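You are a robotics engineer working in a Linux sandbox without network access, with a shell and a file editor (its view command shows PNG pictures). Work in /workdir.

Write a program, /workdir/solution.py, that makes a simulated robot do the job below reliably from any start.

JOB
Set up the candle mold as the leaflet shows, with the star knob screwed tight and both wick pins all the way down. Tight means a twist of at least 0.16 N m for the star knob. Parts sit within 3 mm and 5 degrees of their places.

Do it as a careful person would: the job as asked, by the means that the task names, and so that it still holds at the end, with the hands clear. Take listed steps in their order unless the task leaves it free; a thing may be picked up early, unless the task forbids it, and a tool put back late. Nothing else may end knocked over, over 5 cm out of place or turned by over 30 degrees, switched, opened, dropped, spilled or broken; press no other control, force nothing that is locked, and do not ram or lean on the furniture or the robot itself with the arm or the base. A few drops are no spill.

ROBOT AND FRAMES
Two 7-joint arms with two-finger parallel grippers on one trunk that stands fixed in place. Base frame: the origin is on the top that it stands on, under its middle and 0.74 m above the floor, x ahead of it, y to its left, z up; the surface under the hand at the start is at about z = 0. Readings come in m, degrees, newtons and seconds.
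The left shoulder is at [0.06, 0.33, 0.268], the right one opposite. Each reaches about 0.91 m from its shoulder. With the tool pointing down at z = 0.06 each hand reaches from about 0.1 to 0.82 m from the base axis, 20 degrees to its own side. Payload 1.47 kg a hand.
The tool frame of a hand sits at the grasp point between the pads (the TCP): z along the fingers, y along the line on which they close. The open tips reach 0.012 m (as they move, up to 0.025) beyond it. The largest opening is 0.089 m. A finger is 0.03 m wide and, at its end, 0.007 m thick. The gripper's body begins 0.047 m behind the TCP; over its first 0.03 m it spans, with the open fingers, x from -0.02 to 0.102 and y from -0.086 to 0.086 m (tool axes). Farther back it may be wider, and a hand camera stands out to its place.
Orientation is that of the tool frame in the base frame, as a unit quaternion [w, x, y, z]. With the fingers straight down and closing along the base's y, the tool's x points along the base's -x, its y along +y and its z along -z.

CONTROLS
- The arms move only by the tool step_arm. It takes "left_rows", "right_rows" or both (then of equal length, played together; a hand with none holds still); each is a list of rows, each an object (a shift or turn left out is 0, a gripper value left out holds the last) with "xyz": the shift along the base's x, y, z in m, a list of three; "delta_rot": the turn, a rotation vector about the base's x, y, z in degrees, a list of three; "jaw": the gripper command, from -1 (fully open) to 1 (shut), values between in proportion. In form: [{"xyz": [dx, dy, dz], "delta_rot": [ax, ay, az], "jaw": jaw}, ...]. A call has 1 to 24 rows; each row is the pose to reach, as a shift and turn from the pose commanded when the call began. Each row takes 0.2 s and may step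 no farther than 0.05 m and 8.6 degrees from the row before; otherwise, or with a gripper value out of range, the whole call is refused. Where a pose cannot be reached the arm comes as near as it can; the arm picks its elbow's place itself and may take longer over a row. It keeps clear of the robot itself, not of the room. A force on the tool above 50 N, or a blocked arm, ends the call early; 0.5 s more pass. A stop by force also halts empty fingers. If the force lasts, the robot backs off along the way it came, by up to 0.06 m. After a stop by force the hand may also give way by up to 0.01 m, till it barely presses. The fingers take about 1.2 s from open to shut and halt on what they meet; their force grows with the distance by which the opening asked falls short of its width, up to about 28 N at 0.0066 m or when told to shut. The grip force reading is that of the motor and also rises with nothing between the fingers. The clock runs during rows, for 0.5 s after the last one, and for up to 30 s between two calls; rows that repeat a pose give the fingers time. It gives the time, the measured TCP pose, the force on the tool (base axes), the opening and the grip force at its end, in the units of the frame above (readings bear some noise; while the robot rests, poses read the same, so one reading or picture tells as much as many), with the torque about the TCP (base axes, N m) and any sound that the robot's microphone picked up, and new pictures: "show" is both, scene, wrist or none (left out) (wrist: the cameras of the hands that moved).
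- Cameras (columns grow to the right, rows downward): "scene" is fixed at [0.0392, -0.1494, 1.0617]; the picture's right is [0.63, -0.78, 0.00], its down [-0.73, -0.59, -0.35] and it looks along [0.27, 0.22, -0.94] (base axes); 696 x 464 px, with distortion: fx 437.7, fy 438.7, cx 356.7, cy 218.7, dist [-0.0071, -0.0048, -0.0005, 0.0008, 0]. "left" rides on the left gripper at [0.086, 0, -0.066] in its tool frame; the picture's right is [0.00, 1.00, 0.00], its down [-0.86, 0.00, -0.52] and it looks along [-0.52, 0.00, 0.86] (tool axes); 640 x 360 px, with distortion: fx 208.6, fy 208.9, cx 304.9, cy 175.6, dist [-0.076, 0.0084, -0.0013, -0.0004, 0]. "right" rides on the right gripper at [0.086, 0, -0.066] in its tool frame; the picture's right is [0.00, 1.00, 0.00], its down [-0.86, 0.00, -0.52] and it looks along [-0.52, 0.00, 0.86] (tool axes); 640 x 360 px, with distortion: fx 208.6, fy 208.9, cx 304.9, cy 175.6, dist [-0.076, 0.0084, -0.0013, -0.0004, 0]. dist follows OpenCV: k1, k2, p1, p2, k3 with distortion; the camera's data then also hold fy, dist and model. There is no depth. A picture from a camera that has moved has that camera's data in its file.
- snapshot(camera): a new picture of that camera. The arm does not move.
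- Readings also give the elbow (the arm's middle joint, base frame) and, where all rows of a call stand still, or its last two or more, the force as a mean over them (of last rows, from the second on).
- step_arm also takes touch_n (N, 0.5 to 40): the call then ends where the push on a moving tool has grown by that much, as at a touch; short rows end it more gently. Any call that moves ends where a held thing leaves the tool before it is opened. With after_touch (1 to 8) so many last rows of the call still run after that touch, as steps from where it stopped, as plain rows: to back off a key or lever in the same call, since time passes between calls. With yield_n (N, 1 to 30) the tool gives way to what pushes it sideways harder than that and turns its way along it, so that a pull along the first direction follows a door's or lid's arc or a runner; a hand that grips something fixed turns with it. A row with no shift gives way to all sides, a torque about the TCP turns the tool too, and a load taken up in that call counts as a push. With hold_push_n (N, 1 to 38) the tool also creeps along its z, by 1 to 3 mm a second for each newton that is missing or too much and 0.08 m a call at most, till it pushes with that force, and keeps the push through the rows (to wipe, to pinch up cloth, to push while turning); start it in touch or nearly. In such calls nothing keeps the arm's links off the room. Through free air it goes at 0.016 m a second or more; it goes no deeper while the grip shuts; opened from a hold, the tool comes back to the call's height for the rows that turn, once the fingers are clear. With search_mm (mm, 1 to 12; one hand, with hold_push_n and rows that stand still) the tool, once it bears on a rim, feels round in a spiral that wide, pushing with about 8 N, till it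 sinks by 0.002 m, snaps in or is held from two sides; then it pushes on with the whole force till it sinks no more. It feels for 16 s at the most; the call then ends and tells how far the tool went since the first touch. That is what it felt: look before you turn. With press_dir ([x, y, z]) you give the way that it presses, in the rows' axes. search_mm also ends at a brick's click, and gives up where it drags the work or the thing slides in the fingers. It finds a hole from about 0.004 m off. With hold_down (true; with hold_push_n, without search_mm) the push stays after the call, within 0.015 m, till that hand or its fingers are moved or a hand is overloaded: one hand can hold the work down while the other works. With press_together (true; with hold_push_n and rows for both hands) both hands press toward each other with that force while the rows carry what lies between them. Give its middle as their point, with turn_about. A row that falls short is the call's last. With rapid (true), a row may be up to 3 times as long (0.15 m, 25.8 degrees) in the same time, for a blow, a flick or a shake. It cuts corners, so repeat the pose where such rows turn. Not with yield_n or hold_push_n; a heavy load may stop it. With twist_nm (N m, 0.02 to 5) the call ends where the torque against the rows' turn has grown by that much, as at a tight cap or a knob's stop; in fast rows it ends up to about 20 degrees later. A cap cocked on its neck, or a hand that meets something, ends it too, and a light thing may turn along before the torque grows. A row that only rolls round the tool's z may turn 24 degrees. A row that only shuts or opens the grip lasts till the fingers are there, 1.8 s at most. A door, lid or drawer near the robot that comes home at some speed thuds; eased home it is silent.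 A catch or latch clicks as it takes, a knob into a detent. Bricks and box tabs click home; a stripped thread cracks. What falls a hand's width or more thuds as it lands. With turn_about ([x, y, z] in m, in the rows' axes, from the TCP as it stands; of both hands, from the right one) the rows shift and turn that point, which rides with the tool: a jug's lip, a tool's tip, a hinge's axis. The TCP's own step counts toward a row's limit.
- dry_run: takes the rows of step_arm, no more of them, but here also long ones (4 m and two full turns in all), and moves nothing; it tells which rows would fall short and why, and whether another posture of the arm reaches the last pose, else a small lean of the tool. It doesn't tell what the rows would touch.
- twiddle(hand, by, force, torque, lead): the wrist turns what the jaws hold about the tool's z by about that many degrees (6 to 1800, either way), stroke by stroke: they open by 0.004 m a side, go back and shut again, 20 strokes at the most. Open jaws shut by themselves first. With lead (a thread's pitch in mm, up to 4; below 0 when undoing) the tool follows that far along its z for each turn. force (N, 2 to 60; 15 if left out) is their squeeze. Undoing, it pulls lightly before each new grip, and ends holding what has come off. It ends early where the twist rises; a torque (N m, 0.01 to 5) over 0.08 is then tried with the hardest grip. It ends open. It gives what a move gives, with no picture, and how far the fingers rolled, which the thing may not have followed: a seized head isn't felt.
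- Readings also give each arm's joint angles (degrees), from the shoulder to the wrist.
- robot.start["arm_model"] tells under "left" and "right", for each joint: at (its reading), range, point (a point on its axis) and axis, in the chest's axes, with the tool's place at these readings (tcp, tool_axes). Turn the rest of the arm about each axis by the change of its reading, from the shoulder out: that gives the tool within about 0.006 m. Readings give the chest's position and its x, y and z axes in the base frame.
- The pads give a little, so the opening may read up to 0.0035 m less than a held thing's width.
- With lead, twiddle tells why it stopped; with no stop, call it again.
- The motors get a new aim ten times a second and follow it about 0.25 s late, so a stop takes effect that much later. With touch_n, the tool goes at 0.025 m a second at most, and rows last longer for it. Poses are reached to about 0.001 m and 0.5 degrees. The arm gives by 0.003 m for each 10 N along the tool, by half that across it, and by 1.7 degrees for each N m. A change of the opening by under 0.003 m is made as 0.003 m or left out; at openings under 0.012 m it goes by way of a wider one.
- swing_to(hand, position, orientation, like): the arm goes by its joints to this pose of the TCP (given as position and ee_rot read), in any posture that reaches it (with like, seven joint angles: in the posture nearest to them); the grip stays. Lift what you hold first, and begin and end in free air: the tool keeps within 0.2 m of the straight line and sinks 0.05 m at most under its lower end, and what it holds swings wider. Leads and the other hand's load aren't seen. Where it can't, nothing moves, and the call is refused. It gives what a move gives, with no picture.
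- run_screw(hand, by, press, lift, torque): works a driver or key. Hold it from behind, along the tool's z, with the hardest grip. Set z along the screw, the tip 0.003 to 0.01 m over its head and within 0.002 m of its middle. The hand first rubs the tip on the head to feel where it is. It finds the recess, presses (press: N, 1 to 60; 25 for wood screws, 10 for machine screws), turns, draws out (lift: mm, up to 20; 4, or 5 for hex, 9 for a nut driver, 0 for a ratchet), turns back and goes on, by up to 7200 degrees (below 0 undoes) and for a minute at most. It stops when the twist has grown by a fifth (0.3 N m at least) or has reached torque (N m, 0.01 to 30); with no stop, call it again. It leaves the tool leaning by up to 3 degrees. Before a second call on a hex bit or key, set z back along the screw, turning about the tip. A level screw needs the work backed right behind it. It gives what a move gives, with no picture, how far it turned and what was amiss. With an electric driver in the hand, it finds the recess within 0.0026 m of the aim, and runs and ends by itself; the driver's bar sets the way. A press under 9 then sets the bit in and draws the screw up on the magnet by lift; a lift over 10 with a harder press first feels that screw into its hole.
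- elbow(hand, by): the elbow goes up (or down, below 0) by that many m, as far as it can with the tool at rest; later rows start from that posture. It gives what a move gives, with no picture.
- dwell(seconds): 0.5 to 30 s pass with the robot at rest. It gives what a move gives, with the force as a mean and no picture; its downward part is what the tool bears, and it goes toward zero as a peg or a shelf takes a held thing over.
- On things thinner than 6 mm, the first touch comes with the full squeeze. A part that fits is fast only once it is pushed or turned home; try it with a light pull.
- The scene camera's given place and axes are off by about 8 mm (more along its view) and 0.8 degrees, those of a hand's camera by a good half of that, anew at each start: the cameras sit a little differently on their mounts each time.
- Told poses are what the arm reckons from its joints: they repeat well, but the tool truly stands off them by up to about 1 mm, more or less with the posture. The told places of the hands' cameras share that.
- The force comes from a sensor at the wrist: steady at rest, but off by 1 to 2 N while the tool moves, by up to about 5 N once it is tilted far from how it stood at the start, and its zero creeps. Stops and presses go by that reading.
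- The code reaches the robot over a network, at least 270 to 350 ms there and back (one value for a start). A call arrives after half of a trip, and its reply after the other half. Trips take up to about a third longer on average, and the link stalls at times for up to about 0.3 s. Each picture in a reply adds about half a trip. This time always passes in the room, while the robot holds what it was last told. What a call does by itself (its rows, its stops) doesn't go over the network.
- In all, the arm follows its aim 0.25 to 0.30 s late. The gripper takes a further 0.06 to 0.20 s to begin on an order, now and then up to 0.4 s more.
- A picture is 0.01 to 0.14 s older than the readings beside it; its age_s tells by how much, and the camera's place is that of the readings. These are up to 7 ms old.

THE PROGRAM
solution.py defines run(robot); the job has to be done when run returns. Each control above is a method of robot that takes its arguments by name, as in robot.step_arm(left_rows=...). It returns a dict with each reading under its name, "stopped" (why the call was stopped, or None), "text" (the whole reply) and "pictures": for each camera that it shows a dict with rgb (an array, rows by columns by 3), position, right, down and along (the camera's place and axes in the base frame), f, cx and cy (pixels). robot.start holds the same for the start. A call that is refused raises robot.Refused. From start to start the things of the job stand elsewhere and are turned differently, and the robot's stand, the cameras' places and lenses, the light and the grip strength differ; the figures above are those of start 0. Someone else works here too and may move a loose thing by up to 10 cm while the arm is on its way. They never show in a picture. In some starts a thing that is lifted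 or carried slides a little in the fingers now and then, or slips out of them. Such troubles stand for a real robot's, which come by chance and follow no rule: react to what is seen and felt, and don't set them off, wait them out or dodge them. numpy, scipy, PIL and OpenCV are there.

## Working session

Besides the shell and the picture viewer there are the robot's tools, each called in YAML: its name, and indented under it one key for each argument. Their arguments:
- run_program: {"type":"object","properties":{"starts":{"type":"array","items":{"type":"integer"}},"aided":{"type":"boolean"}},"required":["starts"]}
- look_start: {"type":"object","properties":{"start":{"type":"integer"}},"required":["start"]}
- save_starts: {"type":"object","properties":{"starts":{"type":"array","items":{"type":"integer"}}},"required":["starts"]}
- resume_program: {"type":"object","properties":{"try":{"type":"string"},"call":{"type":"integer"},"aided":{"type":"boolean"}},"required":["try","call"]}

Start 0 reads:
time_s: 0.0
left_position: [0.5164, 0.4129, 0.304]
left_ee_rot: [0.001, 0.001, 1.0, 0.0]
left_contact_force: [0.0, 0.0, 0.0]
left_ft_torque: [0.0, 0.0, 0.0]
left_opening: 0.0887
left_grasp_force: 0.1
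left_joint angles: [-93.8, -15.9, 75.1, 107.4, 15.8, 77.1, 157.0]
left_elbow: [0.1148, 0.266, 0.554]
right_position: [0.5019, -0.0833, 0.3482]
right_ee_rot: [0.0, 0.0, 1.0, 0.0]
right_contact_force: [0.0, 0.0, 0.0]
right_ft_torque: [0.0, 0.0, 0.0]
right_opening: 0.0887
right_grasp_force: 0.2
right_joint angles: [6.9, 6.2, 24.0, 90.4, -2.5, 84.0, -148.9]
right_elbow: [0.1359, -0.2991, 0.5539]
chest position: [0.0001, -0.0, 0.2681]
chest axes: [[1.0, -0.0002, 0.0], [0.0002, 1.0, 0.0], [0.0, 0.0, 1.0]]
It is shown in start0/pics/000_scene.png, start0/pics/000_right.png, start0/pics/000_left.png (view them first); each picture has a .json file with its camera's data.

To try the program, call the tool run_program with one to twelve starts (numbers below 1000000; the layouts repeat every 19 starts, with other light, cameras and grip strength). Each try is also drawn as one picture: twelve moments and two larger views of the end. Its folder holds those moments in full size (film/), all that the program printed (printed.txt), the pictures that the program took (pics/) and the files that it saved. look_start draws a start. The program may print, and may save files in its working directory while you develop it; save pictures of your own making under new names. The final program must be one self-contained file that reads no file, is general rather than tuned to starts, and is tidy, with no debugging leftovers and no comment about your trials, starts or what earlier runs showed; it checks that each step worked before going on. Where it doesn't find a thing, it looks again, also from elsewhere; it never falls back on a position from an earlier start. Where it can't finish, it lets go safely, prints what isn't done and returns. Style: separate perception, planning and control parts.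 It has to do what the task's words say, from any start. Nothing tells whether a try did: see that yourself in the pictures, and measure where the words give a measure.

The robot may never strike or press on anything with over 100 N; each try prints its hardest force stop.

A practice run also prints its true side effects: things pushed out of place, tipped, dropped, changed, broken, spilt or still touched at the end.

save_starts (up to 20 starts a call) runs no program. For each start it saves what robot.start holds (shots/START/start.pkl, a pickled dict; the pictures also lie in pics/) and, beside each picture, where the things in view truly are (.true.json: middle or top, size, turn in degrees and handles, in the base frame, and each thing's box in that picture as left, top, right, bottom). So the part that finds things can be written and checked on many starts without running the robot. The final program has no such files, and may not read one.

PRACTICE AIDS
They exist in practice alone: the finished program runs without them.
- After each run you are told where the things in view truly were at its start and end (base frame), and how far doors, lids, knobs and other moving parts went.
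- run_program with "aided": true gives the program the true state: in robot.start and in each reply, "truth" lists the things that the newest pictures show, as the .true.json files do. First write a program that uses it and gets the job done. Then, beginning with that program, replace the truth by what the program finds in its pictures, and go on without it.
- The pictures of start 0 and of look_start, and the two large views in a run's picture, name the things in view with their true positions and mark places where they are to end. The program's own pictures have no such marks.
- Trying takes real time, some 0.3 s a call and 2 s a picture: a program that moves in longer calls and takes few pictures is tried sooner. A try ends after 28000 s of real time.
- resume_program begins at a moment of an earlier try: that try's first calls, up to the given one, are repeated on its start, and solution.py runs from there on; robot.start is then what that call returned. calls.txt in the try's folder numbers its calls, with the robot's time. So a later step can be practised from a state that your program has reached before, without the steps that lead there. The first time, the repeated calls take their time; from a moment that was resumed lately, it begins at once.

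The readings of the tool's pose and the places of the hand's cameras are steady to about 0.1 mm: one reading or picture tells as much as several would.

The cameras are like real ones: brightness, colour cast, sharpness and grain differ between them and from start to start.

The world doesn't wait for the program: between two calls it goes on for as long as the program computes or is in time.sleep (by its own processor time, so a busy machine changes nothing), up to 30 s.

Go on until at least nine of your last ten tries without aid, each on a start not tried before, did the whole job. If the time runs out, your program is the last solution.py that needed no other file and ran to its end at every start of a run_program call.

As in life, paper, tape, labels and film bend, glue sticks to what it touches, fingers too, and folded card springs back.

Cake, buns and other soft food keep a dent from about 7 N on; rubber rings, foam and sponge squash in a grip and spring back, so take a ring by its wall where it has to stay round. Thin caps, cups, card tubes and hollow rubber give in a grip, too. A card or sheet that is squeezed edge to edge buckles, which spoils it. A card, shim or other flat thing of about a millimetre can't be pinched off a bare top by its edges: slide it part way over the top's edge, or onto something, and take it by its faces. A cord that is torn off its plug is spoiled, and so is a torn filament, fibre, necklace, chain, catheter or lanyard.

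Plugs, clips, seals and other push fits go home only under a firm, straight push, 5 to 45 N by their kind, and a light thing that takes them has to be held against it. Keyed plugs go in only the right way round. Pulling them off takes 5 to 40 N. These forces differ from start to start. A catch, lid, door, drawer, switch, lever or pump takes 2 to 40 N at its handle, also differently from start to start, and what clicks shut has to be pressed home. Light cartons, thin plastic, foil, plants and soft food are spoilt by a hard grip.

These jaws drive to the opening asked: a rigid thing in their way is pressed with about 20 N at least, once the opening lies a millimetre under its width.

```bash
cd /workdir; ls -laR . | head -50; cat start0/pics/*.json; nproc; free -g; python3 -c "import cv2, scipy, numpy; print(cv2.__version__, scipy.__version__, numpy.__version__)"
```

```text
.:
total 16
drwxr-xr-x  4 agent agent 4096 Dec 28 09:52 .
drwxr-xr-x 22 root  root  4096 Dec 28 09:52 ..
drwxr-xr-x  2 agent agent 4096 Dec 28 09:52 pics
drwxr-xr-x  3 agent agent 4096 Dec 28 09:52 start0

./pics:
total 8
drwxr-xr-x 2 agent agent 4096 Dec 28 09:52 .
drwxr-xr-x 4 agent agent 4096 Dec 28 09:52 ..

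./start0:
total 12
drwxr-xr-x 3 agent agent 4096 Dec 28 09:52 .
drwxr-xr-x 4 agent agent 4096 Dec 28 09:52 ..
drwxr-xr-x 2 agent agent 4096 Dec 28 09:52 pics

./start0/pics:
total 1196
drwxr-xr-x 2 agent agent   4096 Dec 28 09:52 .
drwxr-xr-x 3 agent agent   4096 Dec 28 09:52 ..
-rw-r--r-- 1 agent agent    276 Jan  1  1970 000_left.json
-rw-r--r-- 1 agent agent 357318 Jan  1  1970 000_left.png
-rw-r--r-- 1 agent agent    277 Jan  1  1970 000_right.json
-rw-r--r-- 1 agent agent 328682 Jan  1  1970 000_right.png
-rw-r--r-- 1 agent agent    278 Jan  1  1970 000_scene.json
-rw-r--r-- 1 agent agent 511562 Jan  1  1970 000_scene.png
{"position": [0.4308, 0.4139, 0.3688], "right": [0.0036, 1.0, -0.0009], "down": [0.8541, -0.0026, 0.5201], "along": [0.5201, -0.0026, -0.8541], "f": 208.6, "cx": 304.9, "cy": 175.6, "fy": 208.9, "dist": [-0.076, 0.0084, -0.0013, -0.0004, 0], "model": "radial", "age_s": 0.048}{"position": [0.4154, -0.0845, 0.4162], "right": [0.0016, 1.0, -0.0008], "down": [0.8547, -0.0009, 0.5191], "along": [0.5191, -0.0015, -0.8547], "f": 208.6, "cx": 304.9, "cy": 175.6, "fy": 208.9, "dist": [-0.076, 0.0084, -0.0013, -0.0004, 0], "model": "radial", "age_s": 0.053}{"position": [0.0392, -0.1494, 1.0617], "right": [0.6306, -0.7761, 0.0], "down": [-0.7274, -0.591, -0.3486], "along": [0.2705, 0.2198, -0.9373], "f": 437.7, "cx": 356.7, "cy": 218.7, "fy": 438.7, "dist": [-0.0071, -0.0048, -0.0005, 0.0008, 0], "model": "radial", "age_s": 0.025}2
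               total        used        free      shared  buff/cache   available
Mem:               3           0           3           0           0           3
Swap:              0           0           0
4.12.0 1.16.1 2.3.5
```

View /workdir/start0/pics/000_scene.png

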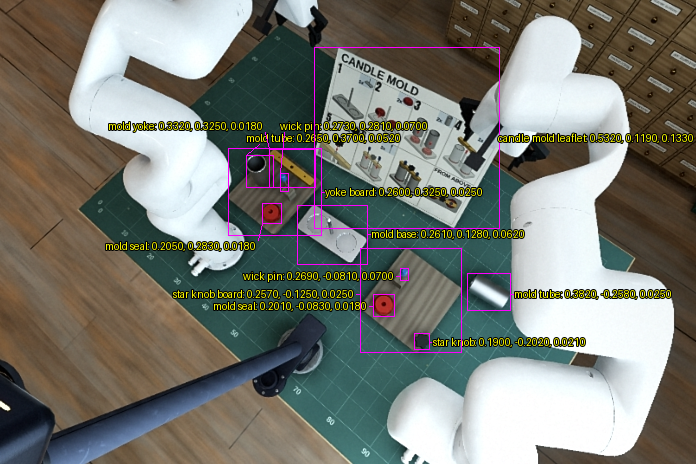

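View /workdir/start0/pics/000_right.png

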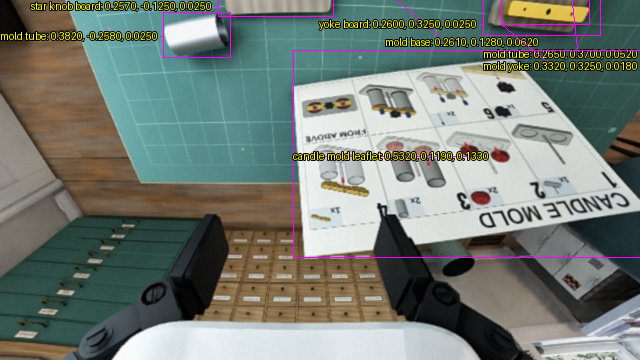

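View /workdir/start0/pics/000_left.png

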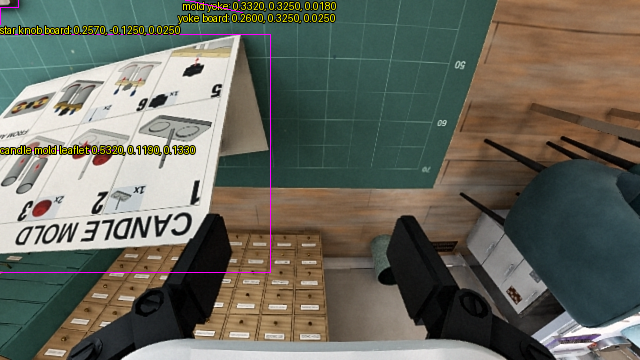

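save_starts:
  starts: [0,1,2,3,4,5,6,7,8,9,10,11,12,13,14,15,16,17,18]

```text
shots/0: start.pkl, pics/000_scene.true.json, pics/000_right.true.json, pics/000_left.true.json
shots/1: start.pkl, pics/000_scene.true.json, pics/000_right.true.json, pics/000_left.true.json
shots/2: start.pkl, pics/000_scene.true.json, pics/000_right.true.json, pics/000_left.true.json
shots/3: start.pkl, pics/000_scene.true.json, pics/000_right.true.json, pics/000_left.true.json
shots/4: start.pkl, pics/000_scene.true.json, pics/000_right.true.json, pics/000_left.true.json
shots/5: start.pkl, pics/000_scene.true.json, pics/000_right.true.json, pics/000_left.true.json
shots/6: start.pkl, pics/000_scene.true.json, pics/000_right.true.json, pics/000_left.true.json
shots/7: start.pkl, pics/000_scene.true.json, pics/000_right.true.json, pics/000_left.true.json
shots/8: start.pkl, pics/000_scene.true.json, pics/000_right.true.json, pics/000_left.true.json
shots/9: start.pkl, pics/000_scene.true.json, pics/000_right.true.json, pics/000_left.true.json
shots/10: start.pkl, pics/000_scene.true.json, pics/000_right.true.json, pics/000_left.true.json
shots/11: start.pkl, pics/000_scene.true.json, pics/000_right.true.json, pics/000_left.true.json
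start 12: the simulator could not run this start; take another
shots/13: start.pkl, pics/000_scene.true.json, pics/000_right.true.json, pics/000_left.true.json
shots/14: start.pkl, pics/000_scene.true.json, pics/000_right.true.json, pics/000_left.true.json
shots/15: start.pkl, pics/000_scene.true.json, pics/000_right.true.json, pics/000_left.true.json
shots/16: start.pkl, pics/000_scene.true.json, pics/000_right.true.json, pics/000_left.true.json
shots/17: start.pkl, pics/000_scene.true.json, pics/000_right.true.json, pics/000_left.true.json
shots/18: start.pkl, pics/000_scene.true.json, pics/000_right.true.json, pics/000_left.true.json
```

```bash
cd /workdir; ls -R shots/0; cat shots/0/pics/000_scene.true.json; echo; python3 -c "
import pickle
s=pickle.load(open('shots/0/start.pkl','rb'))
for k,v in s.items():
    if k=='pictures':
        for c,p in v.items(): print(c,{a:(b if a!='rgb' else b.shape) for a,b in p.items()})
    else: print(k,':',v)
"
```

```text
shots/0:
pics
start.pkl

shots/0/pics:
000_left.json
000_left.png
000_left.true.json
000_right.json
000_right.png
000_right.true.json
000_scene.json
000_scene.png
000_scene.true.json
{"time_s": 0.0, "things": [{"name": "mold base", "centre": [0.261, 0.128, 0.062], "size": [0.17, 0.076, 0.124], "yaw": -85.0, "tilt": 0, "foot_top_z": [0.0, 0.124], "box": [297, 205, 367, 264]}, {"name": "mold seal", "centre": [0.205, 0.283, 0.018], "size": [0.05, 0.05, 0.018], "yaw": -90.0, "tilt": 0, "foot_top_z": [0.009, 0.027], "box": [262, 203, 281, 223]}, {"name": "mold tube", "centre": [0.265, 0.37, 0.052], "size": [0.049, 0.049, 0.085], "yaw": -90.0, "tilt": 0, "foot_top_z": [0.009, 0.094], "box": [246, 155, 273, 187]}, {"name": "wick pin", "centre": [0.273, 0.281, 0.07], "size": [0.014, 0.014, 0.118], "yaw": -90.0, "tilt":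 1, "foot_top_z": [0.011, 0.129], "box": [280, 173, 288, 191]}, {"name": "mold seal", "centre": [0.201, -0.083, 0.018], "size": [0.05, 0.05, 0.018], "yaw": -90.0, "tilt": 0, "foot_top_z": [0.009, 0.027], "box": [373, 294, 394, 316]}, {"name": "mold tube", "centre": [0.382, -0.258, 0.025], "size": [0.049, 0.049, 0.085], "yaw": 7.0, "tilt": 90, "foot_top_z": [-0.005, 0.054], "box": [467, 273, 510, 310]}, {"name": "wick pin", "centre": [0.269, -0.081, 0.07], "size": [0.014, 0.014, 0.118], "yaw": -90.0, "tilt": 1, "foot_top_z": [0.011, 0.129], "box": [400, 268, 408, 280]}, {"name": "mold yoke", "centre": [0.332, 0.325, 0.018], "size": [0.146, 0.02, 0.018], "yaw": -90.0, "tilt": 0, "foot_top_z": [0.009, 0.027], "box": [269, 149, 315, 187]}, {"name": "star knob", "centre": [0.19, -0.202, 0.021], "size": [0.036, 0.032, 0.023], "yaw": 169.0, "tilt": 0, "foot_top_z": [0.009, 0.032], "box": [414, 333, 429, 349]}, {"name": "candle mold leaflet", "centre": [0.532, 0.119, 0.133], "size": [0.42, 0.193, 0.265], "yaw": -82.0, "tilt": 0, "foot_top_z": [0.0, 0.265], "box": [314, 47, 499, 228]}, {"name": "yoke board", "centre": [0.26, 0.325, 0.025], "size": [0.17, 0.19, 0.049], "yaw": -90.0, "tilt": 0, "foot_top_z": [0.0, 0.049], "box": [228, 148, 321, 235]}, {"name": "star knob board", "centre": [0.257, -0.125, 0.025], "size": [0.17, 0.19, 0.049], "yaw": -90.0, "tilt": 0, "foot_top_z": [0.0, 0.049], "box": [360, 248, 461, 352]}]}
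stopped : None
text : time_s: 0.0
left_position: [0.5164, 0.4129, 0.304]
left_ee_rot: [0.001, 0.001, 1.0, 0.0]
left_contact_force: [0.0, 0.0, 0.0]
left_ft_torque: [0.0, 0.0, 0.0]
left_opening: 0.0887
left_grasp_force: 0.1
left_joint angles: [-93.8, -15.9, 75.1, 107.4, 15.8, 77.1, 157.0]
left_elbow: [0.1148, 0.266, 0.554]
right_position: [0.5019, -0.0833, 0.3482]
right_ee_rot: [0.0, 0.0, 1.0, 0.0]
right_contact_force: [0.0, 0.0, 0.0]
right_ft_torque: [0.0, 0.0, 0.0]
right_opening: 0.0887
right_grasp_force: 0.2
right_joint angles: [6.9, 6.2, 24.0, 90.4, -2.5, 84.0, -148.9]
right_elbow: [0.1359, -0.2991, 0.5539]
chest position: [0.0001, -0.0, 0.2681]
chest axes: [[1.0, -0.0002, 0.0], [0.0002, 1.0, 0.0], [0.0, 0.0, 1.0]]
time_s : 0.0
left_position : [0.5164, 0.4129, 0.304]
left_ee_rot : [0.001, 0.001, 1.0, 0.0]
left_contact_force : [0.0, 0.0, 0.0]
left_ft_torque : [0.0, 0.0, 0.0]
left_opening : 0.0887
left_grasp_force : 0.1
left_joint angles : [-93.8, -15.9, 75.1, 107.4, 15.8, 77.1, 157.0]
left_elbow : [0.1148, 0.266, 0.554]
right_position : [0.5019, -0.0833, 0.3482]
right_ee_rot : [0.0, 0.0, 1.0, 0.0]
right_contact_force : [0.0, 0.0, 0.0]
right_ft_torque : [0.0, 0.0, 0.0]
right_opening : 0.0887
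right_grasp_force : 0.2
right_joint angles : [6.9, 6.2, 24.0, 90.4, -2.5, 84.0, -148.9]
right_elbow : [0.1359, -0.2991, 0.5539]
chest position : [0.0001, -0.0, 0.2681]
chest axes : [[1.0, -0.0002, 0.0], [0.0002, 1.0, 0.0], [0.0, 0.0, 1.0]]
scene {'position': array([ 0.0392, -0.1494,  1.0617]), 'right': array([ 0.6306, -0.7761,  0.    ]), 'down': array([-0.7274, -0.591 , -0.3486]), 'along': array([ 0.2705,  0.2198, -0.9373]), 'f': 437.7, 'cx': 356.7, 'cy': 218.7, 'fy': 438.7, 'dist': array([-0.0071, -0.0048, -0.0005,  0.0008,  0.    ]), 'model': 'radial', 'age_s': 0.025, 'rgb': (464, 696, 3)}
right {'position': array([ 0.4154, -0.0845,  0.4162]), 'right': array([ 1.6e-03,  1.0e+00, -8.0e-04]), 'down': array([ 0.8547, -0.0009,  0.5191]), 'along': array([ 0.5191, -0.0015, -0.8547]), 'f': 208.6, 'cx': 304.9, 'cy': 175.6, 'fy': 208.9, 'dist': array([-0.076 ,  0.0084, -0.0013, -0.0004,  0.    ]), 'model': 'radial', 'age_s': 0.053, 'rgb': (360, 640, 3)}
left {'position': array([0.4308, 0.4139, 0.3688]), 'right': array([ 3.6e-03,  1.0e+00, -9.0e-04]), 'down': array([ 0.8541, -0.0026,  0.5201]), 'along': array([ 0.5201, -0.0026, -0.8541]), 'f': 208.6, 'cx': 304.9, 'cy': 175.6, 'fy': 208.9, 'dist': array([-0.076 ,  0.0084, -0.0013, -0.0004,  0.    ]), 'model': 'radial', 'age_s': 0.048, 'rgb': (360, 640, 3)}
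arm_model : {'left': {'at': [-93.85, -15.91, 75.07, 107.44, 15.8, 77.15, 156.96], 'range': [[-175.0, 175.0], [-116.0, 118.0], [-175.0, 175.0], [-3.0, 181.0], [-175.0, 175.0], [-95.0, 178.0], [-175.0, 175.0]], 'point': [[0.06, 0.33, 0.0], [0.06, 0.33, 0.0], [0.0654, 0.2498, 0.2818], [0.1151, 0.2662, 0.2855], [0.4462, 0.3833, 0.2826], [0.4462, 0.3833, 0.2826], [0.5164, 0.4129, 0.1858]], 'axis': [[0.0, 0.0, -1.0], [-0.9977, -0.0671, 0.0], [-0.0184, 0.2736, -0.9617], [-0.3194, 0.9098, 0.2649], [-0.8984, -0.3796, 0.2208], [-0.3894, 0.9211, -0.0007], [-0.0019, 0.0, 1.0]], 'slides': [False, False, False, False, False, False, False], 'tcp': [0.5167, 0.4129, 0.036], 'tool_axes': [[-1.0, 0.0022, -0.0019], [0.0022, 1.0, 0.0], [0.0019, 0.0, -1.0]]}, 'right': {'at': [6.91, 6.19, 23.98, 90.37, -2.54, 83.96, -148.93], 'range': [[-175.0, 175.0], [-116.0, 118.0], [-175.0, 175.0], [-3.0, 181.0], [-175.0, 175.0], [-95.0, 178.0], [-175.0, 175.0]], 'point': [[0.06, -0.33, 0.0], [0.06, -0.33, 0.0], [0.0914, -0.3262, 0.2913], [0.1361, -0.2993, 0.2862], [0.4367, -0.1224, 0.3272], [0.4367, -0.1224, 0.3272], [0.5019, -0.0832, 0.2303]], 'axis': [[0.0, 0.0, 1.0], [-0.1204, 0.9927, 0.0], [0.107, 0.013, 0.9942], [-0.5111, 0.8584, 0.0438], [0.8521, 0.5127, -0.1049], [-0.5156, 0.8568, -0.0003], [0.0005, 0.0, -1.0]], 'slides': [False, False, False, False, False, False, False], 'tcp': [0.5019, -0.0832, 0.0805], 'tool_axes': [[-1.0, 0.0005, -0.0004], [0.0005, 1.0, 0.0], [0.0005, 0.0, -1.0]]}}
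```

```bash
cd /workdir; python3 -c "
import pickle,cv2,numpy as np,glob
ims=[]
for i in range(19):
    try: s=pickle.load(open(f'shots/{i}/start.pkl','rb'))
    except: continue
    im=s['pictures']['scene']['rgb'][:,:,::-1].copy()
    cv2.putText(im,str(i),(10,30),0,1,(0,255,255),2)
    ims.append(im)
for j in range(3):
    a=ims[j*6:j*6+6]
    cv2.imwrite(f'pics/sheet{j}.png',np.vstack([np.hstack(a[0:2]),np.hstack(a[2:4]),np.hstack(a[4:6])]))
"
```

```text
(no output)
```

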